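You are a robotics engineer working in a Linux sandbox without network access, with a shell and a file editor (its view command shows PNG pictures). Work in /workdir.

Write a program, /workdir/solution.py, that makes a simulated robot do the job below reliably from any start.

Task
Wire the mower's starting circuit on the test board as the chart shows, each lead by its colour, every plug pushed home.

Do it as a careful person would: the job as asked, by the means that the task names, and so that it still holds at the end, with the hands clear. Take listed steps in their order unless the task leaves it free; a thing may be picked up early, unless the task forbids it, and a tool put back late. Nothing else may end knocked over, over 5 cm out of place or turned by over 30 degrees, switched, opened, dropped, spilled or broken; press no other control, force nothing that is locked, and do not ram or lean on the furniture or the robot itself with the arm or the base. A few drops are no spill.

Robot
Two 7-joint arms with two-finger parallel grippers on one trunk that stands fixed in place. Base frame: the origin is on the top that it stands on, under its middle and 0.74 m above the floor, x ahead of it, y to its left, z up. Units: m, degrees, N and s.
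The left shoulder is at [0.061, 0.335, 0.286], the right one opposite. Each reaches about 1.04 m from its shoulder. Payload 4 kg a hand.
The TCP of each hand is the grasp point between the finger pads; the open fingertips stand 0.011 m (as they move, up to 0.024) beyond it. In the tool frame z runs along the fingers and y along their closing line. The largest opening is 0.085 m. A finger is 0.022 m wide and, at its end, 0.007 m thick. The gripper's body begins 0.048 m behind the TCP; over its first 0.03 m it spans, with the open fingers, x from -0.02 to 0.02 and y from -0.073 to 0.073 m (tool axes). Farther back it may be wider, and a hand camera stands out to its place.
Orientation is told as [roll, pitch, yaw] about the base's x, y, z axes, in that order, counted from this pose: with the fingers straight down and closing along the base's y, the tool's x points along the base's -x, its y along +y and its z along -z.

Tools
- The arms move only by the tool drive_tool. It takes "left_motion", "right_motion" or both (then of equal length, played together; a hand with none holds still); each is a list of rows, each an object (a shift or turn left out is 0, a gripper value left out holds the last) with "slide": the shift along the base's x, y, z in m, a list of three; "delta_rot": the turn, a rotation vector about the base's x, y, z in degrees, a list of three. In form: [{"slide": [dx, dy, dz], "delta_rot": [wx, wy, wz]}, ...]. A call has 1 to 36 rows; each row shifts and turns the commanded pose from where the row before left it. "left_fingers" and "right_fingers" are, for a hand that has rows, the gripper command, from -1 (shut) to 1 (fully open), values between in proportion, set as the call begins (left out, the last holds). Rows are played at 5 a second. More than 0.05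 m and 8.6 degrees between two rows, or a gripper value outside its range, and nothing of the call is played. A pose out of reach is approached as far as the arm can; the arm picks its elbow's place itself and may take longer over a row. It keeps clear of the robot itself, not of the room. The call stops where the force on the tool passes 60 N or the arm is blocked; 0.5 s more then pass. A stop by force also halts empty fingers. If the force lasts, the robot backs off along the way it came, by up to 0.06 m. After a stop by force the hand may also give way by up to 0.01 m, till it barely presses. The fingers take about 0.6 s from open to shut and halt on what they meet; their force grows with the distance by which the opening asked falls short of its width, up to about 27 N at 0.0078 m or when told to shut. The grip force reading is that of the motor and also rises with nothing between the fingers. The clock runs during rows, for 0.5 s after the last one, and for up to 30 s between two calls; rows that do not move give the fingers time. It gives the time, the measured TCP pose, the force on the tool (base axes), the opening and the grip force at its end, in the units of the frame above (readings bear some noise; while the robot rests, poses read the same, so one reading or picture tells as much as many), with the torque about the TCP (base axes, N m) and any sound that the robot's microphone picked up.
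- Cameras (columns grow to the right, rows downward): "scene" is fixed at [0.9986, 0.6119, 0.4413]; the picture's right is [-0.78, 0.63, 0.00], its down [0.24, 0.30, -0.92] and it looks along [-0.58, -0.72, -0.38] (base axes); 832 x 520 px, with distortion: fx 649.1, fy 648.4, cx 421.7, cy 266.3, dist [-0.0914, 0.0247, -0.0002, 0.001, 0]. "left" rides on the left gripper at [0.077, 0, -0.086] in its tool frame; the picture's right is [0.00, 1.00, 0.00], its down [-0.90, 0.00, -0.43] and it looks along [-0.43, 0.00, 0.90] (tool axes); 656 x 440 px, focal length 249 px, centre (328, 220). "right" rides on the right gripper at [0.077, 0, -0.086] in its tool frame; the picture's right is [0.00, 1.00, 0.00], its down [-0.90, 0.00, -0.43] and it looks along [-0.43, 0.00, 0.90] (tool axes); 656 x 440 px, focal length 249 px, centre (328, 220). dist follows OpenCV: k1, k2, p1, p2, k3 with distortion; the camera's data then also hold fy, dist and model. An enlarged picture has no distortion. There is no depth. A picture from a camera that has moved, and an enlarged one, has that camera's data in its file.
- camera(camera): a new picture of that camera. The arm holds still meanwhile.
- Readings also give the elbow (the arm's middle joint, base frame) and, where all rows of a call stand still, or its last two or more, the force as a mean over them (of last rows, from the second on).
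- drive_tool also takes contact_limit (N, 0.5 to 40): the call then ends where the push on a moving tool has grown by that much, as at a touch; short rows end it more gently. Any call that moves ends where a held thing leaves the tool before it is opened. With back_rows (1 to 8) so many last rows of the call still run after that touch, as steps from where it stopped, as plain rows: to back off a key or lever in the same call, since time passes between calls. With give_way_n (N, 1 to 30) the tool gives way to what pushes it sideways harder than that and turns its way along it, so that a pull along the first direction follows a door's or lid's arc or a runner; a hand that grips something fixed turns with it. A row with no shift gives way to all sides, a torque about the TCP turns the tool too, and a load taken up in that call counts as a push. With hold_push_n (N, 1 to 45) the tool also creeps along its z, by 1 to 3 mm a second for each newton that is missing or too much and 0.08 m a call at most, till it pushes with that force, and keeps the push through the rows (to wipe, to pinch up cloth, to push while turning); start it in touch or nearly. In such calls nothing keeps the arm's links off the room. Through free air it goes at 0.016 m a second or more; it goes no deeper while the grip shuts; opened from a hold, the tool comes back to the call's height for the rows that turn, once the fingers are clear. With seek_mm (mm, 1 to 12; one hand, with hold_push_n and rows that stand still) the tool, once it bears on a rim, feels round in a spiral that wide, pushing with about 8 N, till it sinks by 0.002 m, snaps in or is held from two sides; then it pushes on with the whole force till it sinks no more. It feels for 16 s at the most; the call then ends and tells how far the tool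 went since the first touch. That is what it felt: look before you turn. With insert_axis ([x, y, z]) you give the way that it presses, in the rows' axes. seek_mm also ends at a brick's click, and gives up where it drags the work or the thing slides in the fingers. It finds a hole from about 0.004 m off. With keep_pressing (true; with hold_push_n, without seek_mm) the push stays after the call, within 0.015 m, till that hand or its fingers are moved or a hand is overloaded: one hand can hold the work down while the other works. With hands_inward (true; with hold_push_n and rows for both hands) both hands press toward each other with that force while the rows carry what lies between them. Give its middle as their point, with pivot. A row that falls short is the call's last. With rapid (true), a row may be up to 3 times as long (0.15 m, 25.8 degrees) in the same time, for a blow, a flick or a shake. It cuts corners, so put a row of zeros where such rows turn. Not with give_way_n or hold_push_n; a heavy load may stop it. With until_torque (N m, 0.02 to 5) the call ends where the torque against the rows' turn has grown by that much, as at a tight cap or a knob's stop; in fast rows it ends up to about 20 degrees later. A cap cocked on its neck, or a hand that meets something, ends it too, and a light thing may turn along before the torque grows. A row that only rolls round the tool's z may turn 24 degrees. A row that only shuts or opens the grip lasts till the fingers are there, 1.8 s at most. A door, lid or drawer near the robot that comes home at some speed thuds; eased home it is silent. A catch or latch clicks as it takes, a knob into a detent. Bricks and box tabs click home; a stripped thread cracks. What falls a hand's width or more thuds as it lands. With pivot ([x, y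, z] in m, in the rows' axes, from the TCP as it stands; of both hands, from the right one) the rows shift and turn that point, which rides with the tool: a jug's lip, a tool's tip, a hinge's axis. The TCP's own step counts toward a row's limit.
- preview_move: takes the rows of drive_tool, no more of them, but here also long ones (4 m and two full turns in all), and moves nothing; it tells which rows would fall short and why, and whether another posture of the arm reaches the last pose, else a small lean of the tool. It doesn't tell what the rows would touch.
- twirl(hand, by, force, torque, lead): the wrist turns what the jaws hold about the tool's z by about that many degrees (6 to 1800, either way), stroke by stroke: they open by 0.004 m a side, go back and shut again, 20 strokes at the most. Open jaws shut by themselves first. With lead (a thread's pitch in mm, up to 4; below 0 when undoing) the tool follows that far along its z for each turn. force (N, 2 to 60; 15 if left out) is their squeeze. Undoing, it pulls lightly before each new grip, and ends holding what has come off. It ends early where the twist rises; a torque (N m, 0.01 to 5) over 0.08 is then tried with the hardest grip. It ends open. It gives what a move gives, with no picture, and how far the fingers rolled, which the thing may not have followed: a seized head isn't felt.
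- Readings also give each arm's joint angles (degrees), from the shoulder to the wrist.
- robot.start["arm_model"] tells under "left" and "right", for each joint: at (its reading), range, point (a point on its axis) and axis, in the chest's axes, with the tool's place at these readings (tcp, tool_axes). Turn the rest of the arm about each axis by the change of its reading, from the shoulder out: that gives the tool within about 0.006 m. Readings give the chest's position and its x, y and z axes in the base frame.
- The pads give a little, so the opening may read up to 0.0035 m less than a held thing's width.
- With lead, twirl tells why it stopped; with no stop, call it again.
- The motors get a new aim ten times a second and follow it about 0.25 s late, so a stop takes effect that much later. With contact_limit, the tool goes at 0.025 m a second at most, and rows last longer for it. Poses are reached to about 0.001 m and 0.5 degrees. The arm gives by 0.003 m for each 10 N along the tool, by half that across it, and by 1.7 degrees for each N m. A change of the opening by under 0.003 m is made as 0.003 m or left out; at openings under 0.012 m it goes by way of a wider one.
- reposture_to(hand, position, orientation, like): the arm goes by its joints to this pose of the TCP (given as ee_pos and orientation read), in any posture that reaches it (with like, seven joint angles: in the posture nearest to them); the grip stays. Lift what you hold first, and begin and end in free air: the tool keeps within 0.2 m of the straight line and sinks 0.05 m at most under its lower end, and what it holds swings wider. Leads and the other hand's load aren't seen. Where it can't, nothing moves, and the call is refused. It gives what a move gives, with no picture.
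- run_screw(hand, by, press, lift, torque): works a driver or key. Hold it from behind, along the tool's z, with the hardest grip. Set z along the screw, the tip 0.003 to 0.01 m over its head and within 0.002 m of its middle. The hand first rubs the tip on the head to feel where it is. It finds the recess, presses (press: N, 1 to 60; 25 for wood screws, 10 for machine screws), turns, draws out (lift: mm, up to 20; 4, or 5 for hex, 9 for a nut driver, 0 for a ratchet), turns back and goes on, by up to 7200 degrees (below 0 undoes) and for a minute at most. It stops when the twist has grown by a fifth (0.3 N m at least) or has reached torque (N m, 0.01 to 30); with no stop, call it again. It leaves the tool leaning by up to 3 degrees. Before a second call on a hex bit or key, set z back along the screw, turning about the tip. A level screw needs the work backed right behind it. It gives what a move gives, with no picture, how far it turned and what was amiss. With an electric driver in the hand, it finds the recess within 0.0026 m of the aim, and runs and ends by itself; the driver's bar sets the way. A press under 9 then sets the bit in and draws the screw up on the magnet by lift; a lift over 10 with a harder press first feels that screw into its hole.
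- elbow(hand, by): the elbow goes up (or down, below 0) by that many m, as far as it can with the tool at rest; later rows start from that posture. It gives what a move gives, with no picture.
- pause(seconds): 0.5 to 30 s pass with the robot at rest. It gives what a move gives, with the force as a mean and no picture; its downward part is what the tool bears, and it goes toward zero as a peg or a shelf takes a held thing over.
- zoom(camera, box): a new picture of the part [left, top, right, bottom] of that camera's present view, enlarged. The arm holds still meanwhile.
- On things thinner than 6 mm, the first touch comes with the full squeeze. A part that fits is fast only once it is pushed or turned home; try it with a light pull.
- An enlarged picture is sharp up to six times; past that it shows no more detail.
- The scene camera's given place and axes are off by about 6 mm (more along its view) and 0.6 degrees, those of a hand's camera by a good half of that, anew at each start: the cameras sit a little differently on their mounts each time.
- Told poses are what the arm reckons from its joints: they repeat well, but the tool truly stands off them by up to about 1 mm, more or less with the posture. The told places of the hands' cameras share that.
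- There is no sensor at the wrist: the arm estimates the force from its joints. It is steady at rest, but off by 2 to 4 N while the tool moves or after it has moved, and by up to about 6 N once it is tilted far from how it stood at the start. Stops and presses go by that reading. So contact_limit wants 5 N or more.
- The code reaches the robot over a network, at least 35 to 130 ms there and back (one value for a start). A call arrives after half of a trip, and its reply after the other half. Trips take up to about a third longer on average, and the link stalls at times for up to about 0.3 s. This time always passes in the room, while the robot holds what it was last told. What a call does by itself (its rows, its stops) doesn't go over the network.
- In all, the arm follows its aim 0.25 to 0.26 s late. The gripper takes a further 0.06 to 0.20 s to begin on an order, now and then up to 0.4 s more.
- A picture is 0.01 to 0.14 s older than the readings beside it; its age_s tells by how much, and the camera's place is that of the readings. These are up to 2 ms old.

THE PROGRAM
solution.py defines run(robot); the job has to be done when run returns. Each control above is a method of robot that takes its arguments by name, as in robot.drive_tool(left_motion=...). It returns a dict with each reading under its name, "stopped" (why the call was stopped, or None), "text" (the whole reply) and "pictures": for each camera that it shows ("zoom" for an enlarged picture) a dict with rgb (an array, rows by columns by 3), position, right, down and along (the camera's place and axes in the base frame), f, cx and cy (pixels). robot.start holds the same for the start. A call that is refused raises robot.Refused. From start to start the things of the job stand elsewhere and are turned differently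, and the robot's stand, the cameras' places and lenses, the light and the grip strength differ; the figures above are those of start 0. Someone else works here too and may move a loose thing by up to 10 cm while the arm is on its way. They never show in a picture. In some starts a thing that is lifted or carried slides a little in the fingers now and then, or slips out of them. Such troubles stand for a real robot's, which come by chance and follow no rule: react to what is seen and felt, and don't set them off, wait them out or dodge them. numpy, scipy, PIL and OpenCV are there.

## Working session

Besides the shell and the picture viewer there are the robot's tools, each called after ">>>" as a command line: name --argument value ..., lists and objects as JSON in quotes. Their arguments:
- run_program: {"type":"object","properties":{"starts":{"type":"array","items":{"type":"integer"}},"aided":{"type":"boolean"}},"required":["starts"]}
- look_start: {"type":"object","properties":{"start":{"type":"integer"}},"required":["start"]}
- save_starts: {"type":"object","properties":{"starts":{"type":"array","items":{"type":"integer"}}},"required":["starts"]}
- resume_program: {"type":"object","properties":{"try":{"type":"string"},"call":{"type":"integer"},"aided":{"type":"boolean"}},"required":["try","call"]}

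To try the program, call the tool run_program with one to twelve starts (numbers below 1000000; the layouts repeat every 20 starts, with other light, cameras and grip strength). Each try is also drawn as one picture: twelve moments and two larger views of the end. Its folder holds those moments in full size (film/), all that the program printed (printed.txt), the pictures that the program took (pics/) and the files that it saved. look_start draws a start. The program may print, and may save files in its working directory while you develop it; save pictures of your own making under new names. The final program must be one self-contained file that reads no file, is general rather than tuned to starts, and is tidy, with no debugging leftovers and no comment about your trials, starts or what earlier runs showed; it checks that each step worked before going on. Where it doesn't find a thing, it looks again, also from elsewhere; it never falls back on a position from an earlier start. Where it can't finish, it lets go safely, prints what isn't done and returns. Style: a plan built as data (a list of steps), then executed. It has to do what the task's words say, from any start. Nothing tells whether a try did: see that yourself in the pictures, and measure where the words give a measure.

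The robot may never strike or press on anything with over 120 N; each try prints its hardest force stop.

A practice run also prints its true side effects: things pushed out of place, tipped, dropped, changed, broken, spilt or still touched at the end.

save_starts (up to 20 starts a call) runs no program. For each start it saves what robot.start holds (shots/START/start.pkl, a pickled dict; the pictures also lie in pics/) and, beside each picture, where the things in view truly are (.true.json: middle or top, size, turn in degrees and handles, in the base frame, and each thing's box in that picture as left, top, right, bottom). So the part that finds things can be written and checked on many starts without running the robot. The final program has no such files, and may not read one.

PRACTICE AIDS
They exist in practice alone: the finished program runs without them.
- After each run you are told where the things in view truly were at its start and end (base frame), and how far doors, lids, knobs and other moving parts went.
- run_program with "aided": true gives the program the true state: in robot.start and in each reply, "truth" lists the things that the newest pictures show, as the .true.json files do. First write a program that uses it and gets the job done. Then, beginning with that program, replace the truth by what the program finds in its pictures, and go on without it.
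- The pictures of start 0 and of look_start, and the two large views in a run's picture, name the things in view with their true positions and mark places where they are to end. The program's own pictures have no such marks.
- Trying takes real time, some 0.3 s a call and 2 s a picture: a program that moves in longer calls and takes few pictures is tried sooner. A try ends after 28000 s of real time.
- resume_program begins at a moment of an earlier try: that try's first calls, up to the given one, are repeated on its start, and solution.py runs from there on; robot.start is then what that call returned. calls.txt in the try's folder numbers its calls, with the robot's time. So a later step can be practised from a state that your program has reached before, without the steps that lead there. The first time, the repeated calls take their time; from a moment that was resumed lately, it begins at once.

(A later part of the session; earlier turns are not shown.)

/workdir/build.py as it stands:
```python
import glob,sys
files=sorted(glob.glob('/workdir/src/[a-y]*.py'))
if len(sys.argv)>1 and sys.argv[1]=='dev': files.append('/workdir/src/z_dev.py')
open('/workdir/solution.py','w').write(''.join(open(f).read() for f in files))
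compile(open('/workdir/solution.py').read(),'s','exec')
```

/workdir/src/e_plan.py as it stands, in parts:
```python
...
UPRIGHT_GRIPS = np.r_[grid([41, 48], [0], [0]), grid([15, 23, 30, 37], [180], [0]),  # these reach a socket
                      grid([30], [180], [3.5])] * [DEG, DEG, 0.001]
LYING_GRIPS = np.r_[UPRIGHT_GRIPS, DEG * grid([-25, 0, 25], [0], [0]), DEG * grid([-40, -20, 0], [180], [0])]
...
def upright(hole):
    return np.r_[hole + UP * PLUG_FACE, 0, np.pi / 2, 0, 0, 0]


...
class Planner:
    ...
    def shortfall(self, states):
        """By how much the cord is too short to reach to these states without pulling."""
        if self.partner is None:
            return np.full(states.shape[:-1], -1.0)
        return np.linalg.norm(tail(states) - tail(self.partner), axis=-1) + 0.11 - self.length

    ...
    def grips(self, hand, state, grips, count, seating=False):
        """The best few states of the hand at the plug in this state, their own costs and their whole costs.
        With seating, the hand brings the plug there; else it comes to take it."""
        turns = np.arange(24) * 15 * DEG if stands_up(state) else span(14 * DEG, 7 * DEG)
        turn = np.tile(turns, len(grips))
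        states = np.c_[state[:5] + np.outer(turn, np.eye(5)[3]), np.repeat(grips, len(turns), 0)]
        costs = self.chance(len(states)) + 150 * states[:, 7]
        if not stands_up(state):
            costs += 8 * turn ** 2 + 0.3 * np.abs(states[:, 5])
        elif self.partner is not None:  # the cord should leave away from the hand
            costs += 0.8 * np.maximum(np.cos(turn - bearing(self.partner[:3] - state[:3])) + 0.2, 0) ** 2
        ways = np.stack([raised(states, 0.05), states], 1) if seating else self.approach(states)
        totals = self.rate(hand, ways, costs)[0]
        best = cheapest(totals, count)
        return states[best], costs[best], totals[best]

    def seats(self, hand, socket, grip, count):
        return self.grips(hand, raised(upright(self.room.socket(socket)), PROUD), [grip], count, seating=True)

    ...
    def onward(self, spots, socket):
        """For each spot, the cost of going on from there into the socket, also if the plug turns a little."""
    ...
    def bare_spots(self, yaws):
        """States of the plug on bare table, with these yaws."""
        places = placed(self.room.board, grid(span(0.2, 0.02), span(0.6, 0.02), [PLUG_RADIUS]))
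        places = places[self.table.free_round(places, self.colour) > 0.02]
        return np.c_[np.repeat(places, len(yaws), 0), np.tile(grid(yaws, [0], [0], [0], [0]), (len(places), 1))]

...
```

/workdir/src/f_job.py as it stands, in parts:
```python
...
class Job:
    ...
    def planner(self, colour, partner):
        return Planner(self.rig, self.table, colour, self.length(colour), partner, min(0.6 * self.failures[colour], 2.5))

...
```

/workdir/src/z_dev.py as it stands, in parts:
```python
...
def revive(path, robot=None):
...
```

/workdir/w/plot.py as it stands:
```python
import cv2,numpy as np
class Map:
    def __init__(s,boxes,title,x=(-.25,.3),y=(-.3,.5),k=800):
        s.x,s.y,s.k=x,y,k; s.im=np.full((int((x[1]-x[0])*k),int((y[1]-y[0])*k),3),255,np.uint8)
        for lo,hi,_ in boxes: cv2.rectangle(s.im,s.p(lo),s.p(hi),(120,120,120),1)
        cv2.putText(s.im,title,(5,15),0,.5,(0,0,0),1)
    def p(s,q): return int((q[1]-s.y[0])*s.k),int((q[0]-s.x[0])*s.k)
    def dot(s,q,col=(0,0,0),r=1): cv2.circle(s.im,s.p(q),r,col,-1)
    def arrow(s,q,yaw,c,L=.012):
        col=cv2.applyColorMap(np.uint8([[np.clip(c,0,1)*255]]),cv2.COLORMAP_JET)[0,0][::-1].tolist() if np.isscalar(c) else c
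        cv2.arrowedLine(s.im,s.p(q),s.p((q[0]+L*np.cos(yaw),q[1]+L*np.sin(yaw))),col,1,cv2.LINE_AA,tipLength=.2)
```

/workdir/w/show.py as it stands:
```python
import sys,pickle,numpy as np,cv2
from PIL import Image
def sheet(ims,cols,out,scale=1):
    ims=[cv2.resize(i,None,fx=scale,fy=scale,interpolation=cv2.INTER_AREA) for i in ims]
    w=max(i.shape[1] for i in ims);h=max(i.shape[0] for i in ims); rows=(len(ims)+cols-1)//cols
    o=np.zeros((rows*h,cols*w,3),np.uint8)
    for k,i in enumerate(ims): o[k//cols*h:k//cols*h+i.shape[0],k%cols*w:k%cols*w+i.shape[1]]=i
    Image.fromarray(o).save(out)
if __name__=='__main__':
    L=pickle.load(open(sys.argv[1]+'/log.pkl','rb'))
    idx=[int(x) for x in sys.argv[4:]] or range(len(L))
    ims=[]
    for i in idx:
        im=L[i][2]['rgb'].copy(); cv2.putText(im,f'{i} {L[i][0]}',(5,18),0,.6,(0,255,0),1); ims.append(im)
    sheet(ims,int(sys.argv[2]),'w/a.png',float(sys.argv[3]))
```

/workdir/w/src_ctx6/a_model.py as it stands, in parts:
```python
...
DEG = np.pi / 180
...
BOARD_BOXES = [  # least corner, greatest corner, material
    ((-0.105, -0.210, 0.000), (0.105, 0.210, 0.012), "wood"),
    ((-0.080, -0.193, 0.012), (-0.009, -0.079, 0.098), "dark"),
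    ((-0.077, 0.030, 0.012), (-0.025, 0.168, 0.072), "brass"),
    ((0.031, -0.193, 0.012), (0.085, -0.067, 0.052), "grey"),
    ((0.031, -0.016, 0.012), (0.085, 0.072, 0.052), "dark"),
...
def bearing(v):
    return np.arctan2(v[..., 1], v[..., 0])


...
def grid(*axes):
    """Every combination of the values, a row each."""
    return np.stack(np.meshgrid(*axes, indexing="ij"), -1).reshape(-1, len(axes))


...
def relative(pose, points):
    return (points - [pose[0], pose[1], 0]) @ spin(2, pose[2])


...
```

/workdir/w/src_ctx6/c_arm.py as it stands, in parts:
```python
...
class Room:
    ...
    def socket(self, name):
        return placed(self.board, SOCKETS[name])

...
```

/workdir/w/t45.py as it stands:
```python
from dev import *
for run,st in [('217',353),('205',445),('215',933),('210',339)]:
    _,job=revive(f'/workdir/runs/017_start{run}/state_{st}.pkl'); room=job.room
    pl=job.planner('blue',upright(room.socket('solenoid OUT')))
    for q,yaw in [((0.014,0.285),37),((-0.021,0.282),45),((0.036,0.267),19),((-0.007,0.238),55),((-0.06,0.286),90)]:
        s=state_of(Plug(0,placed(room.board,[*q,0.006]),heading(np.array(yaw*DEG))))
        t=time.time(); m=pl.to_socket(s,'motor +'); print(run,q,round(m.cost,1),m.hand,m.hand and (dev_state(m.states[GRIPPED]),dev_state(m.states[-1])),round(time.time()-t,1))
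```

```bash
cd /workdir/w; cat > t41.py <<'E'
from dev import *
import dev
from plot import Map
ims=[]
for j,G in enumerate([[(30,180,3.5),(37,180,0),(41,0,0),(48,0,0)],[(15,180,5),(23,180,4)]]):
    dev.UPRIGHT_GRIPS=np.array(G)*[DEG,DEG,.001]
    for k,(run,st) in enumerate([('217',353),('205',445),('215',933)]):
        anchor,sock='solenoid OUT','motor +'
        _,job=revive(f'/workdir/runs/017_start{run}/state_{st}.pkl'); room=job.room
        room.plugged-={'solenoid OUT','motor +'}; room.plugged.add(anchor)
        pl=job.planner('blue',upright(room.socket(anchor)))
        spots=pl.bare_spots(np.radians([-45,-22,0,22,45])); spots[:,3]+=bearing(spots[:,:3]-pl.partner[:3])
        sf=pl.shortfall(spots); spots=spots[sf<0.02]; sf=sf[sf<0.02]
        pl.anchored=False
        for g in dev.UPRIGHT_GRIPS:
            s=pl.seats('left',sock,g,8); print(run,g/[DEG,DEG,.001],np.round(s[0][:,3]/DEG),s[2].round(1))
        c=pl.onward(spots,sock); P=relative(room.board,spots[:,:3]); m=Map(BOARD_BOXES,f'{run} {anchor}->{sock}',y=(-.25,.45))
        for p,s,cc,f in zip(P,spots,c,sf):
            m.dot(p,(255,0,255) if f>0 else (0,0,0),2)
            if cc<8: m.arrow(p,s[3],cc/8)
        m.dot(relative(room.board,job.rig.arms['right'].shoulder),(255,0,0),40); ims.append(m.im)
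sheet(ims,3,'a.png',1)
E
python3 t41.py
```

```text
217 [ 30.  180.    3.5] [ 75.  60.  90. 105.] [1.9 2.1 2.1 2.4]
217 [ 37. 180.   0.] [ 75.  90. 105.] [1.7 2.  2.3]
217 [41.  0.  0.] [ 75.  90. 105.] [1.6 1.9 2.2]
217 [48.  0.  0.] [90.] [1.7]
205 [ 30.  180.    3.5] [ 75.  60.  90. 105.] [1.9 2.1 2.1 2.4]
205 [ 37. 180.   0.] [ 75.  90. 105.] [1.7 2.  2.3]
205 [41.  0.  0.] [ 75.  90. 105.] [1.6 1.9 2.2]
205 [48.  0.  0.] [90.] [1.7]
215 [ 30.  180.    3.5] [ 75.  60.  90. 105. 120.] [1.9 2.1 2.1 2.4 3. ]
215 [ 37. 180.   0.] [ 75.  90. 105.] [1.7 2.  2.3]
215 [41.  0.  0.] [ 75.  90. 105.] [1.6 1.9 2.2]
215 [48.  0.  0.] [90.] [1.7]
217 [ 15. 180.   5.] [60. 45.] [2.5 2.7]
217 [ 23. 180.   4.] [60.] [2.]
205 [ 15. 180.   5.] [60.] [2.6]
205 [ 23. 180.   4.] [60.] [2.]
215 [ 15. 180.   5.] [60. 45.] [2.5 2.5]
215 [ 23. 180.   4.] [60.] [2.]
```

View /workdir/w/a.png

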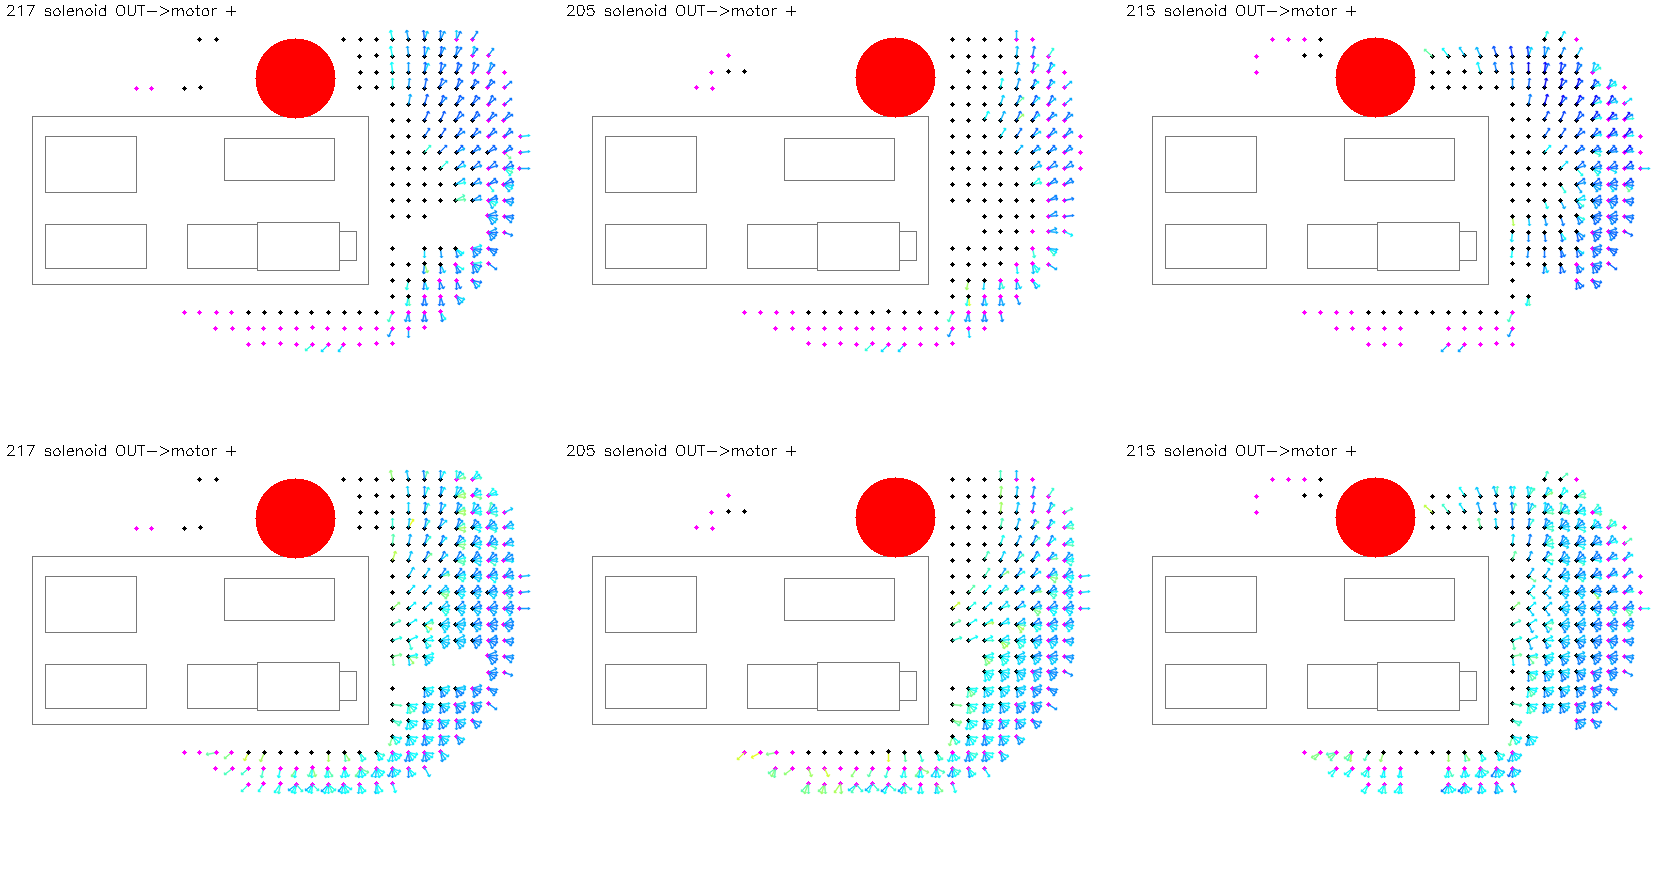

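```bash
cd /workdir; python3 - <<'E'
def sub(path,a,b,n=1):
    s=open(path).read(); assert s.count(a)>=1,(path,a); open(path,'w').write(s.replace(a,b,n))
sub('src/e_plan.py',"grid([30], [180], [3.5])]","[(15, 180, 7), (23, 180, 4.5), (30, 180, 3.5)]]")
sub('src/e_plan.py',"150 * states[:, 7]","0.6 * (states[:, 7] > 0)")
E
python3 build.py dev; cd w; python3 t45.py | cut -c1-150
```

```text
217 (0.014, 0.285) 2.7 left ([0.226, -0.164, 0.006, 37.0, 0.0, 15.0, 180.0, 0.007], [0.266, -0.397, 0.074, 45.0, 90.0, 15.0, 180.0, 0.007]) 0.1
217 (-0.021, 0.282) 2.8 left ([0.191, -0.167, 0.006, 45.0, 0.0, 15.0, 180.0, 0.007], [0.266, -0.397, 0.074, 60.0, 90.0, 15.0, 180.0, 0.007]) 0.1
217 (0.036, 0.267) 2.7 left ([0.248, -0.182, 0.006, 19.0, 0.0, 15.0, 180.0, 0.007], [0.266, -0.397, 0.074, 45.0, 90.0, 15.0, 180.0, 0.007]) 0.2
217 (-0.007, 0.238) inf None None 0.0
217 (-0.06, 0.286) 3.5 left ([0.152, -0.163, 0.006, 104.0, 0.0, 15.0, 180.0, 0.007], [0.266, -0.397, 0.074, 60.0, 90.0, 15.0, 180.0, 0.007]) 0.0
205 (0.014, 0.285) 3.3 left ([0.227, -0.214, 0.006, 30.0, -0.0, 15.0, 180.0, 0.007], [0.266, -0.447, 0.074, 60.0, 90.0, 15.0, 180.0, 0.007]) 0.1
205 (-0.021, 0.282) inf None None 0.0
205 (0.036, 0.267) 3.1 left ([0.249, -0.232, 0.006, 12.0, -0.0, 15.0, 180.0, 0.007], [0.266, -0.447, 0.074, 60.0, 90.0, 15.0, 180.0, 0.007]) 0.1
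205 (-0.007, 0.238) inf None None 0.0
205 (-0.06, 0.286) 4.2 left ([0.153, -0.213, 0.006, 104.0, 0.0, 15.0, 180.0, 0.007], [0.266, -0.447, 0.074, 60.0, 90.0, 15.0, 180.0, 0.007]) 0.0
215 (0.014, 0.285) 2.4 left ([0.227, -0.114, 0.006, 30.0, -0.0, 37.0, 180.0, 0.0], [0.266, -0.347, 0.074, 75.0, 90.0, 37.0, 180.0, 0.0]) 0.2
215 (-0.021, 0.282) 2.7 left ([0.192, -0.117, 0.006, 45.0, 0.0, 15.0, 180.0, 0.007], [0.266, -0.347, 0.074, 45.0, 90.0, 15.0, 180.0, 0.007]) 0.1
215 (0.036, 0.267) 2.2 left ([0.249, -0.132, 0.006, 19.0, 0.0, 37.0, 180.0, 0.0], [0.266, -0.347, 0.074, 75.0, 90.0, 37.0, 180.0, 0.0]) 0.2
215 (-0.007, 0.238) 3.4 left ([0.206, -0.161, 0.006, 48.0, -0.0, 15.0, 180.0, 0.007], [0.266, -0.347, 0.074, 45.0, 90.0, 15.0, 180.0, 0.007]) 0.1
215 (-0.06, 0.286) 3.3 left ([0.153, -0.113, 0.006, 76.0, -0.0, 15.0, 180.0, 0.007], [0.266, -0.347, 0.074, 60.0, 90.0, 15.0, 180.0, 0.007]) 0.1
210 (0.014, 0.285) 3.2 left ([0.227, -0.214, 0.006, 37.0, 0.0, 15.0, 180.0, 0.007], [0.266, -0.447, 0.074, 60.0, 90.0, 15.0, 180.0, 0.007]) 0.1
210 (-0.021, 0.282) inf None None 0.0
210 (0.036, 0.267) 3.1 left ([0.249, -0.232, 0.006, 12.0, -0.0, 15.0, 180.0, 0.007], [0.266, -0.447, 0.074, 60.0, 90.0, 15.0, 180.0, 0.007]) 0.1
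210 (-0.007, 0.238) inf None None 0.0
210 (-0.06, 0.286) 4.1 left ([0.153, -0.213, 0.006, 104.0, 0.0, 15.0, 180.0, 0.007], [0.266, -0.447, 0.074, 60.0, 90.0, 15.0, 180.0, 0.007]) 0.0
```

>>> run_program --starts '[305,310,306,304]' --aided true

```text
start 305: the program ran to its end; ended at 1059 s after 602 calls; force stops 0; side effects: tb blue lead is still touched; picture: runs/019_start305/film.png
truly, at the start (base frame, m): red lead middle [0.163, -0.916, 0.003]; red plug middle [0.287, -0.925, 0.006], turned 97.0 degrees; red plug middle [0.282, -0.878, 0.006], turned 97.0 degrees; blue lead middle [0.122, -0.231, 0.003]; blue plug middle [0.224, -0.203, 0.006], turned 92.0 degrees; black lead middle [0.252, -0.736, 0.003]; black plug middle [0.369, -0.767, 0.006], turned 77.0 degrees; black plug middle [0.379, -0.72, 0.006], turned 77.0 degrees; yellow lead middle [0.259, -0.198, 0.003]; yellow plug middle [0.37, -0.241, 0.006], turned 117.0 degrees; yellow plug middle [0.348, -0.198, 0.006], turned 117.0 degrees; rusty rewind spring middle [0.332, 0.09, 0.006], turned 90.0 degrees
truly, at the end (base frame, m): red lead middle [0.11, -0.502, 0.127]; red plug middle [0.161, -0.601, 0.109], turned 105.0 degrees; red plug middle [0.156, -0.4, 0.083], turned 166.0 degrees; blue lead middle [0.175, -0.316, 0.05]; blue plug middle [0.156, -0.354, 0.083], turned 144.0 degrees; blue plug middle [0.313, -0.253, 0.006], turned -90.0 degrees; black lead middle [0.25, -0.737, 0.003]; black plug middle [0.365, -0.766, 0.006], turned 82.0 degrees; black plug middle [0.379, -0.72, 0.006], turned 77.0 degrees; yellow lead middle [0.236, -0.479, 0.09]; yellow plug middle [0.156, -0.446, 0.083], turned 131.0 degrees; yellow plug middle [0.266, -0.588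, 0.063], turned 74.0 degrees; yellow scrap tray middle [0.142, 0.06, 0.014], turned 90.0 degrees; rusty rewind spring middle [0.332, 0.09, 0.006], turned 90.0 degrees; rope reel middle [0.212, 0.21, 0.014], turned 90.0 degrees
aborted in wire the blue lead
plugged 5 proud set() failures [0, 0, 4, 0]

start 310: the program ran to its end; ended at 951 s after 548 calls; force stops 0; side effects: none; picture: runs/019_start310/film.png
truly, at the start (base frame, m): red lead middle [0.183, -0.836, 0.003]; red plug middle [0.28, -0.915, 0.006], turned 62.0 degrees; red plug middle [0.303, -0.873, 0.006], turned 62.0 degrees; blue lead middle [0.182, -0.238, 0.003]; blue plug middle [0.285, -0.264, 0.006], turned 89.0 degrees; blue plug middle [0.285, -0.216, 0.006], turned 89.0 degrees; black lead middle [0.117, -0.731, 0.008]; black plug middle [0.217, -0.796, 0.006], turned 67.0 degrees; black plug middle [0.236, -0.752, 0.006], turned 67.0 degrees; yellow lead middle [0.143, -0.042, 0.003]; yellow plug middle [0.25, -0.088, 0.006], turned 71.0 degrees; yellow plug middle [0.265, -0.043, 0.006], turned 71.0 degrees; wiring chart middle [-0.069, -0.632, 0.133], turned 102.0 degrees; rusty rewind spring middle [0.332, 0.09, 0.006], turned 90.0 degrees
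truly, at the end (base frame, m): red lead middle [0.11, -0.502, 0.123]; red plug middle [0.161, -0.601, 0.109], turned 102.0 degrees; red plug middle [0.156, -0.4, 0.083], turned 144.0 degrees; blue lead middle [0.208, -0.411, 0.155]; blue plug middle [0.156, -0.354, 0.083], turned 113.0 degrees; blue plug middle [0.266, -0.447, 0.063], turned -160.0 degrees; black lead middle [0.18, -0.606, 0.115]; black plug middle [0.266, -0.493, 0.063], turned -99.0 degrees; black plug middle [0.161, -0.669, 0.113], turned 37.0 degrees; yellow lead middle [0.218, -0.476, 0.089]; yellow plug middle [0.266, -0.588, 0.063], turned -120.0 degrees; yellow plug middle [0.156, -0.446, 0.083], turned 66.0 degrees; wiring chart middle [-0.069, -0.632, 0.133], turned 102.0 degrees
plugged 8 proud set() failures [0, 0, 0, 0]

start 306: the program ran to its end; ended at 730 s after 447 calls; force stops 0; side effects: none; picture: runs/019_start306/film.png
truly, at the start (base frame, m): red lead middle [0.109, -0.839, 0.003]; red plug middle [0.233, -0.838, 0.006], turned 98.0 degrees; red plug middle [0.226, -0.79, 0.006], turned 98.0 degrees; blue lead middle [0.149, -0.223, 0.003]; blue plug middle [0.251, -0.195, 0.006], turned 92.0 degrees; black lead middle [0.219, -0.775, 0.003]; black plug middle [0.341, -0.789, 0.006], turned 88.0 degrees; black plug middle [0.343, -0.742, 0.006], turned 88.0 degrees; yellow lead middle [0.252, -0.11, 0.003]; yellow plug middle [0.372, -0.112, 0.006], turned 100.0 degrees; yellow plug middle [0.364, -0.065, 0.006], turned 100.0 degrees; rusty rewind spring middle [0.332, 0.09, 0.006], turned 90.0 degrees
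truly, at the end (base frame, m): red lead middle [0.12, -0.498, 0.176]; red plug middle [0.156, -0.4, 0.083], turned 18.0 degrees; red plug middle [0.161, -0.601, 0.109], turned 129.0 degrees; blue lead middle [0.202, -0.419, 0.152]; blue plug middle [0.156, -0.354, 0.083], turned 118.0 degrees; blue plug middle [0.266, -0.447, 0.063], turned -163.0 degrees; black lead middle [0.225, -0.62, 0.107]; black plug middle [0.266, -0.493, 0.064], turned 16.0 degrees; black plug middle [0.161, -0.669, 0.109], turned 120.0 degrees; yellow lead middle [0.224, -0.482, 0.095]; yellow plug middle [0.156, -0.446, 0.083], turned 57.0 degrees; yellow plug middle [0.266, -0.588, 0.063], turned -151.0 degrees; wiring chart middle [-0.066, -0.627, 0.133], turned 102.0 degrees
plugged 8 proud set() failures [0, 0, 0, 0]

start 304: the program ran to its end; ended at 1057 s after 632 calls; force stops 0; side effects: none; picture: runs/019_start304/film.png
truly, at the start (base frame, m): red lead middle [0.448, -0.452, 0.003]; red plug middle [0.563, -0.502, 0.006], turned 77.0 degrees; red plug middle [0.573, -0.455, 0.006], turned 77.0 degrees; blue lead middle [0.473, 0.128, 0.003]; blue plug middle [0.57, 0.09, 0.006], turned 109.0 degrees; blue plug middle [0.554, 0.136, 0.006], turned 109.0 degrees; black lead middle [0.434, -0.38, 0.003]; black plug middle [0.553, -0.417, 0.006], turned 83.0 degrees; black plug middle [0.559, -0.37, 0.006], turned 83.0 degrees; yellow lead middle [0.379, 0.263, 0.003]; yellow plug middle [0.498, 0.248, 0.006], turned 94.0 degrees; yellow plug middle [0.495, 0.296, 0.006], turned 94.0 degrees; wiring chart middle [0.171, -0.002, 0.133], turned 89.0 degrees
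truly, at the end (base frame, m): red lead middle [0.32, -0.1, 0.149]; red plug middle [0.361, -0.201, 0.109], turned 162.0 degrees; red plug middle [0.356, 0.0, 0.083], turned -137.0 degrees; blue lead middle [0.43, 0.072, 0.107]; blue plug middle [0.417, 0.139, 0.021], turned -20.0 degrees; blue plug middle [0.356, 0.046, 0.083], turned 10.0 degrees; black lead middle [0.434, -0.374, 0.003]; black plug middle [0.549, -0.429, 0.006], turned 70.0 degrees; black plug middle [0.559, -0.37, 0.006], turned 83.0 degrees; yellow lead middle [0.437, -0.095, 0.1]; yellow plug middle [0.356, -0.046, 0.083], turned 60.0 degrees; yellow plug middle [0.466, -0.188, 0.063], turned -159.0 degrees; wiring chart middle [0.171, -0.002, 0.133], turned 89.0 degrees; leaflet middle [0.093, 0.79, 0.133], turned 90.0 degrees; yellow scrap tray middle [0.342, 0.46, 0.014], turned 90.0 degrees
aborted in wire the blue lead
plugged 5 proud set() failures [0, 0, 4, 0]
```

```bash
cd /workdir; cat > w/sum.sh <<'E'
#!/bin/bash
# compact story of a run
grep -E "== wire|\] move|TROUBLE|SEATED|peck|in\?|pressed|pinch|REFUSED" $1/notes.txt | sed -E 's/^\[([0-9]+) t[0-9]+\] +/\1 /' | python3 -c "
import sys,re
for l in sys.stdin:
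    c,r=l.strip().split(' ',1)
    if r.startswith('=='): print('\n'+r,end='')
    elif r.startswith('move'):
        a,b=[eval(x) for x in re.findall(r'\[[^]]*\]',r)]; print(f'\n {c} {r.split()[1][0]} {r.split()[2]} ({a[5]:.0f},{a[6]:.0f},{a[7]*1000:.0f})'+(f' lay {b[:2]} {b[3]:.0f}' if b[4]<60 else f' dir {b[3]:.0f}'),end='')
    elif r.startswith('peck'): print(' p%.1f'%float(r.split()[-1]),end='')
    elif r.startswith('in?'): s=r.split(); print(f' in({s[1][0]},{float(s[2]):.1f},{float(s[-1]):.0f})',end='')
    elif r.startswith('pressed'): s=r.split(); print(f' P{s[1]}{s[2][0]}',end='')
    elif r.startswith('pinch'): print(f' n{float(r.split()[1])*1000:.1f}',end='')
    else: print(f' | {c} '+r.replace('TROUBLE','!').replace('SEATED ','').replace('.','')[:70],end='')
print()"
E
chmod +x w/sum.sh; for s in 305 310 306 304; do echo "#### $s"; w/sum.sh runs/019_start$s; done
```

```text
#### 305

== wire the yellow lead
 86 l 2.5 (23,180,0) dir 45 p4.0 in(T,3.6,0) P10- in(T,7.6,1) n7.1 P32s | 127 solenoid COIL [0 1 0]
 132 r 4.1 (-40,180,0) lay [0.392, -0.359] 35
 166 r 2.2 (15,180,0) dir 30 p7.3 in(T,7.4,0) P22s | 195 switch START [0 0 0]
== wire the red lead
 203 r 1.3 (30,180,0) dir 15 p7.8 in(T,7.8,0) P22s | 232 battery + [0 0 0]
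 237 r 2.9 (15,180,0) dir -30 p3.0 in(T,3.6,0) P22s | 267 solenoid IN [0 1 0]
== wire the blue lead
 273 l 3 (15,180,0) dir 30 p0.1 p3.3 in(T,2.7,0) p-1.5 p6.0 in(T,6.0,0) P22s | 328 solenoid OUT [0 1 0]
 333 l 3.5 (15,180,7) dir 60 p5.0 in(T,7.6,6) P10- in(T,7.7,6) n0.0 | 366 ! its plug in motor + is gone
 366 r 0.1 (60,180,0) dir 270 n0.0 | 399 ! no loose plug of it was found | 421 ! no loose plug of it was found
 421 l 2.8 (15,180,0) lay [0.192, -0.1] 30
 464 l 2.5 (23,180,0) dir 15 p6.3 in(T,5.7,1) P10- in(T,8.2,0) n7.1 P32s | 505 solenoid OUT [0 1 0]
 512 l 4.6 (-20,180,0) lay [0.232, -0.179] 81
 543 l 3.2 (0,180,0) lay [0.292, -0.199] 34
 577 l 3.9 (23,180,5) dir 60 | 602 ! the left arm didn't get there (stopped (left hand): the held thing l
#### 310

== wire the yellow lead
 76 r 2.5 (15,180,0) dir -15 p5.0 in(T,5.3,1) P22s | 111 solenoid COIL [0 1 0]
 116 r 3.2 (-25,0,0) lay [0.393, -0.539] -21
 144 r 1.4 (15,180,0) dir 15 p6.5 in(T,6.4,1) P22s | 176 switch START [ 0 -0  0]
== wire the red lead
 183 r 1.2 (30,180,0) dir 15 p7.8 in(T,8.3,0) P22s | 215 battery + [-0  0  0]
 220 r 2.8 (15,180,0) dir -30 p3.3 in(T,2.6,0) p4.0 in(T,2.5,1) p8.2 in(T,8.0,0) P10- in(T,8.2,0) n7.7 P32s | 274 solenoid IN [0 1 0]
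== wire the blue lead
 280 l 3.2 (41,0,0) dir 15 p5.1 in(T,5.1,0) P22s | 315 solenoid OUT [1 1 0]
 320 l 3.5 (15,180,7) dir 60 p1.3 p0.4 p-1.5 p3.3 in(T,3.3,1) P10- in(T,6.8,0) n7.9 P32s | 378 motor + [0 0 0]
== wire the black lead
 386 r 1.5 (0,180,0) lay [0.373, -0.539] 74
 434 r 1 (23,180,0) dir 15 p8.4 in(T,8.9,0) P22- in(T,14.6,1) n6.5 P32s | 474 battery - [-0  1  3]
 487 r 0.8 (23,180,0) dir 0 p6.7 in(T,7.0,1) P22s | 518 motor - [0 0 0]
#### 306

== wire the yellow lead
 81 r 2.8 (15,180,0) dir -30 p7.5 in(T,7.0,1) P22s | 111 solenoid COIL [-0 -0  0]
 116 l 3 (23,180,0) dir 75 p4.8 in(T,4.9,0) P22s | 151 switch START [ 0 -0  0]
== wire the red lead
 161 r 0.9 (23,180,0) dir 30 p7.3 in(T,7.4,0) P22s | 191 battery + [-1 -0  0]
 195 r 1.2 (30,180,0) dir 0 p5.6 in(T,5.8,0) P22s | 226 solenoid IN [-0 -0  0]
== wire the blue lead
 232 l 2.4 (15,180,0) dir 30 p0.8 p0.3 p-1.5 p2.8 p3.6 in(T,3.6,0) P10- in(T,6.8,1) n7.6 P32s | 294 solenoid OUT [-0 -0  0]
 299 l 3.6 (15,180,7) dir 60 p3.3 in(T,3.8,2) P10- in(T,8.5,1) n7.6 P32s | 344 motor + [0 0 0]
== wire the black lead
 353 r 1.1 (30,180,0) dir 30 p5.8 in(T,6.0,1) P22s | 384 battery - [ 0 -0  0]
 389 r 0.6 (23,180,0) dir 0 p6.6 in(T,7.0,0) P22s | 418 motor - [0 0 1]
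#### 304

== wire the yellow lead
 78 r 1.6 (30,180,0) dir -30 p5.1 in(T,5.3,0) P22s | 112 solenoid COIL [-0 -0  0]
 118 l 1 (23,180,0) dir 45 p0.0 p6.3 in(T,7.2,1) P22s | 154 switch START [-0 -0  0]
== wire the red lead
 163 r 1.7 (23,180,0) dir 75 p3.7 in(T,3.1,0) P22s | 196 battery + [-0 -0  0]
 201 l 1.6 (48,0,0) dir 0 p-0.0 p0.2 p0.9 p0.6 p0.4 p4.9 in(T,4.8,2) P22s | 260 solenoid IN [-0 -0  0]
== wire the blue lead
 267 r 1.5 (23,180,0) dir -45 p1.6 p-0.9 p-2.2 p5.5 in(T,5.4,0) P22s | 315 motor + [-0 -0  0]
 319 l 2.1 (-40,180,0) lay [0.573, 0.141] 75
 347 l 2.1 (-40,180,0) lay [0.593, 0.101] 64
 373 l 0.8 (15,180,0) dir 45 p0.2 p2.9 p-1.2 p2.7 p-0.2 p-1.8 p-1.5 p-1.5 p-1.5 p-1.5 p-1.9 p2.1 p-2.0 p-1.8 | 470 ! the hole of solenoid OUT wasn't found
 475 l 1.7 (15,180,0) dir 60 | 495 ! the fingers shut to 00000 m, which isn't a plug alone
 495 l 3.6 (48,0,0) lay [0.272, 0.281] 165
 557 r 1.7 (41,0,0) dir 120 p7.3 in(T,7.1,2) P22s | 588 solenoid OUT [-0 -0  0]
 603 l 2 (-40,180,0) lay [0.373, 0.241] 85 | 611 ! its plug isn't where it was seen | 632 ! no loose plug of it was found
```

```bash
cd /workdir; awk -F'[][ ]' '$2>=434 && $2<=490' runs/019_start310/notes.txt | grep -v found | cut -c1-150; awk '$1>=455 && $1<=476' runs/019_start310/moves.txt | sed 's/ q\[[^]]*\]//; s/{"right joints[^]]*\]//' | cut -c1-150
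```

```text
[434 t771]    option battery - True 0.2 1 right
[434 t771] move right 1 [0.376, -0.537, 0.006, 60.0, 2.0, 23.0, 180.0, 0.0] [0.161, -0.669, 0.12, 15.0, 90.0, 23.0, 180.0, 0.0]
[441 t791] close [0.82, 0.83] 0.53 [-0.4001 -0.0318  1.1906]
[441 t791]    lying 0.53 err(along,y,w) [-0.4 -0.1 -0.4] tilt 85.3 true tilt 86 yaw 145.0 z 0.007
[443 t796]    gap mm 0.4879
[446 t800]    prior 0.53 err(along,y,w) [-0.1 -0.   0.2] tilt 85.3 true tilt 86 yaw 145.0 z 0.046
[446 t800]    held 1.06 err(along,y,w) [ 0.   0.1 -0.3] tilt 85.4 true tilt 86 yaw 145.0 z 0.046
[455 t813]    prior 1.06 err(along,y,w) [ 0.3  0.3 -0.5] tilt 0.1 true tilt 1 yaw 60.0 z 0.135
[455 t813]    held 0.97 err(along,y,w) [ 0.9  0.3 -0.8] tilt 0.6 true tilt 1 yaw 60.0 z 0.135
[456 t813] socket 0.7 [-0.5871  0.3482  0.2324]
[457 t815]    settle mm [-0.1682 -0.095   0.3543]
[458 t819] peck [0. 0. 0.] depth 8.409
[459 t819]    prior 0.97 err(along,y,w) [ 1.2  0.  -0.9] tilt 0.3 true tilt 0 yaw 60.0 z 0.116
[459 t819]    held 0.96 err(along,y,w) [ 1.6 -0.1 -1.3] tilt 0.3 true tilt 0 yaw 60.0 z 0.116
[459 t819]    in? True 8.877 [-0.9828 -0.2872] 0.2679
[459 t819]       load [0. 0. 0.] [0. 0. 0.] 0.0115
[460 t822]       load [ 1.   1.6 11.8] [ 0.4 -0.1 -3.5] 0.0115
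[461 t824]       load [-0.2  0.9 17. ] [ 0.3  0.3 -7.8] 0.0115
[462 t826]    pressed 22 - [-1.2 -0.4  2.7]
[463 t826]    prior 0.96 err(along,y,w) [ 5.   0.  -1.3] tilt 0.4 true tilt 0 yaw 60.0 z 0.112
[463 t826]    held 0.97 err(along,y,w) [ 3.3 -0.1 -2.7] tilt 1.2 true tilt 0 yaw 60.0 z 0.112
[463 t826]    in? True 14.63 [-1.7808 -0.5948] 1.21
[466 t832]    settle mm [-0.2441 -0.1804 -0.326 ]
[467 t834]    pinch 0.0065
[467 t834]       load [0. 0. 0.] [0. 0. 0.] 0.0065
[468 t836]       load [ 1.3  0.9 18.9] [-0.4 -0.4 -0.9] 0.0065
[469 t838]       load [-1.5  1.4 26.4] [-0.6  0.  -3.9] 0.0072
[470 t840]       load [-1.1  1.2 26.5] [-1.2  0.  -6.9] 0.0077
[471 t843]    pressed 32 snap [-1.5  1.9  4.2]
[474 t849] SEATED battery - [-0.  1.  3.]
[487 t863]    option motor - True 0 0.8 right
[487 t863] move right 0.8 [0.281, -0.863, 0.006, -52.0, 2.0, 23.0, 180.0, 0.0] [0.266, -0.493, 0.074, 0.0, 90.0, 23.0, 180.0, 0.0]
457 t814.8 drive right [0.1827, -0.6633, 0.142] [0.7, 67.7, 15.5] F[-2.4, -0.7, 0.0] op 0.0115 23.7   }
458 t818.6 drive right [0.1823, -0.6635, 0.1302] [0.7, 67.9, 15.5] F[-2.4, 1.2, 4.1] op 0.0115 24.4   }
460 t821.6 drive right [0.1827, -0.6636, 0.1267] [0.4, 68.6, 15.2] F[-1.4, 2.8, 15.9] op 0.0115 23.5   }
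461 t823.7 drive right [0.1826, -0.6632, 0.1224] [0.0, 68.9, 14.9] F[-2.6, 2.1, 21.1] op 0.0115 23.6   }
462 t825.9 drive right [0.1823, -0.6634, 0.1227] [0.4, 68.2, 15.2] F[-3.6, 0.8, 6.8] op 0.0115 24.3   }
464 t828.6 drive right [0.1823, -0.6634, 0.1229] [0.3, 68.3, 15.2] F[-2.4, 1.5, 1.1] op 0.0216 0.1   }
465 t831.0 drive right [0.1756, -0.6648, 0.1496] [0.7, 67.8, 15.6] F[-0.5, 0.2, 0.3] op 0.0216 0.1   }
466 t831.9 drive right [0.1745, -0.6656, 0.1508] [0.7, 67.8, 15.6] F[-0.6, 0.4, 0.7] op 0.0216 0.0   }
467 t833.5 drive right [0.1749, -0.666, 0.151] [0.7, 67.8, 15.5] F[-0.7, 0.9, 1.9] op 0.0065 23.6   }
468 t835.9 drive right [0.1745, -0.6664, 0.1501] [0.0, 68.8, 14.8] F[0.6, 1.8, 20.8] op 0.0065 22.7   }
469 t838.1 drive right [0.1743, -0.666, 0.1471] [-0.5, 69.3, 14.1] F[-2.2, 2.3, 28.3] op 0.0072 23.7   }
470 t839.7 drive right [0.1737, -0.666, 0.1441] [-0.4, 69.2, 14.2] F[-1.8, 2.1, 28.4] op 0.0077 23.4   , 'heard': 'snap'}
471 t842.6 drive right [0.1735, -0.6661, 0.1449] [0.8, 68.2, 15.5] F[-2.2, 2.8, 6.1] op 0.0077 24.0   }
472 t844.8 drive right [0.1736, -0.666, 0.1453] [0.7, 68.3, 15.4] F[-1.6, 0.3, 1.6] op 0.0221 0.1   }
473 t849.0 drive right [0.2375, -0.6492, 0.2299] [0.5, 68.1, 15.3] F[-1.7, -0.1, 0.1] op 0.0221 0.0   }
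475 t852.1 repos right [0.4, -0.7021, 0.2749] [0.0, 9.8, -0.3] F[-1.2, 1.2, -1.3] op 0.0221 0.0 [-1.  0. -3. -0.  2.  0. -1.]  
```

```bash
cd /workdir; awk -F'[][ ]' '$2>=373 && $2<=440' runs/019_start304/notes.txt | grep -vE "found|prior|settle" | cut -c1-150; awk -F'[][ ]' '$2>=232 && $2<=280' runs/019_start306/notes.txt | grep -vE "found|prior|settle" | cut -c1-150
```

```text
[373 t643]    option solenoid OUT True 0 0.8 left
[373 t643] move left 0.8 [0.567, 0.078, 0.006, 47.0, 1.0, 15.0, 180.0, 0.0] [0.356, 0.046, 0.094, 45.0, 90.0, 15.0, 180.0, 0.0]
[379 t651] close [0.69] 0.45 [-0.2445 -0.0199 -0.1369]
[379 t651]    lying 0.45 err(along,y,w) [-0.5  1.3 -0.2] tilt 88.7 true tilt 90 yaw 136.0 z 0.006
[381 t657]    gap mm 0.5046
[384 t661]    held 1.15 err(along,y,w) [-2.2  1.4  1. ] tilt 88.6 true tilt 90 yaw 135.0 z 0.046
[393 t672]    held 1.02 err(along,y,w) [-2.1  0.8  0.4] tilt 1.0 true tilt 2 yaw 68.0 z 0.106
[394 t672] socket 0.73 [-0.8021  0.0939  0.2788]
[396 t676] peck [0. 0. 0.] depth 0.231
[398 t677]    held 1.04 err(along,y,w) [-1.4  1.4  0.8] tilt 0.2 true tilt 1 yaw 68.0 z 0.101
[400 t681] peck [0. 0. 0.] depth 2.886
[402 t682]    held 1.09 err(along,y,w) [-1.5  1.   0.2] tilt 0.3 true tilt 1 yaw 68.0 z 0.101
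[406 t687] peck [-1.1333 -1.1294  0.    ] depth -1.232
[408 t688]    held 1.09 err(along,y,w) [-2.5  0.9  0.9] tilt 0.2 true tilt 1 yaw 68.0 z 0.101
[411 t694] peck [1.1333 1.1294 0.    ] depth 2.731
[413 t695]    held 1.15 err(along,y,w) [-2.4  0.7  1.1] tilt 0.2 true tilt 1 yaw 68.0 z 0.1
[415 t699] peck [-1.0588  1.0625 -0.    ] depth -0.2419
[417 t700]    held 1.08 err(along,y,w) [-2.   0.4  1.1] tilt 0.4 true tilt 1 yaw 68.0 z 0.101
[419 t703] peck [ 1.0588 -1.0625  0.    ] depth -1.806
[421 t704]    held 1.08 err(along,y,w) [-1.5  0.8  0.6] tilt 0.3 true tilt 1 yaw 67.0 z 0.102
[425 t709] peck [-2.2667 -2.2588  0.    ] depth -1.486
[427 t710]    held 1.07 err(along,y,w) [-2.1  1.1  0.7] tilt 0.0 true tilt 1 yaw 68.0 z 0.102
[429 t714] peck [2.2667 2.2588 0.    ] depth -1.509
[431 t715]    held 1.08 err(along,y,w) [-2.4  1.2  0.5] tilt 0.4 true tilt 1 yaw 67.0 z 0.101
[433 t719] peck [-2.475  -0.0664 -0.    ] depth -1.491
[435 t720]    held 1.07 err(along,y,w) [-1.7  1.1  0.9] tilt 0.6 true tilt 1 yaw 67.0 z 0.102
[437 t724] peck [2.475  0.0664 0.    ] depth -1.501
[439 t725]    held 1.11 err(along,y,w) [-1.7  1.3  1. ] tilt 0.4 true tilt 1 yaw 67.0 z 0.102
[232 t399]    option solenoid OUT True 3 2.4 left
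[232 t399] move left 2.4 [0.249, -0.244, 0.006, -4.0, -4.0, 15.0, 180.0, 0.0] [0.156, -0.354, 0.094, 30.0, 90.0, 15.0, 180.0, 0.0]
[243 t425] close [0.68, 0.71] 0.65 [ 1.0791  0.7604 -1.3683]
[243 t425]    lying 0.65 err(along,y,w) [ 1.1  0.3 -1. ] tilt 89.0 true tilt 90 yaw 93.0 z 0.006
[245 t430]    gap mm -0.3826
[248 t434]    held 1.04 err(along,y,w) [ 1.5 -0.1 -0.4] tilt 88.2 true tilt 92 yaw 85.0 z 0.046
[257 t446]    held 1.28 err(along,y,w) [-2.3 -0.7  1. ] tilt 0.8 true tilt 1 yaw 117.0 z 0.11
[258 t446] socket 0.71 [-0.3523 -1.0623  0.4872]
[260 t451] peck [0. 0. 0.] depth 0.7882
[262 t452]    held 1.32 err(along,y,w) [-1.9 -0.6  1.3] tilt 0.3 true tilt 1 yaw 117.0 z 0.102
[266 t457] peck [0. 0. 0.] depth 0.2585
[268 t458]    held 1.31 err(along,y,w) [-2.  -0.8  1.2] tilt 0.2 true tilt 1 yaw 116.0 z 0.101
[272 t464] peck [-1.3836 -0.8035  0.    ] depth -1.476
[274 t465]    held 1.3 err(along,y,w) [-2.2 -0.5  1.6] tilt 0.4 true tilt 1 yaw 116.0 z 0.102
[276 t470] peck [1.3836 0.8035 0.    ] depth 2.763
[278 t471]    held 1.32 err(along,y,w) [-1.9 -0.3  1.4] tilt 0.2 true tilt 1 yaw 116.0 z 0.1
[280 t476] peck [-0.7512  1.2983 -0.0096] depth 3.589
```

```bash
cd /workdir && ls && wc -l src/*.py && cat build.py && ls runs | tail -5
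```

```text
build.py
pics
runs
shots
solution.py
src
start0
w
   164 src/a_model.py
   320 src/b_vision.py
   274 src/b_vision2.py
   173 src/c_arm.py
   224 src/d_rig.py
   263 src/e_plan.py
   271 src/e_touch.py
   341 src/f_job.py
    17 src/g_run.py
   181 src/z_dev.py
  2228 total
import glob,sys
files=sorted(glob.glob('/workdir/src/[a-y]*.py'))
if len(sys.argv)>1 and sys.argv[1]=='dev': files.append('/workdir/src/z_dev.py')
open('/workdir/solution.py','w').write(''.join(open(f).read() for f in files))
compile(open('/workdir/solution.py').read(),'s','exec')
018_start205
019_start304
019_start305
019_start306
019_start310
```

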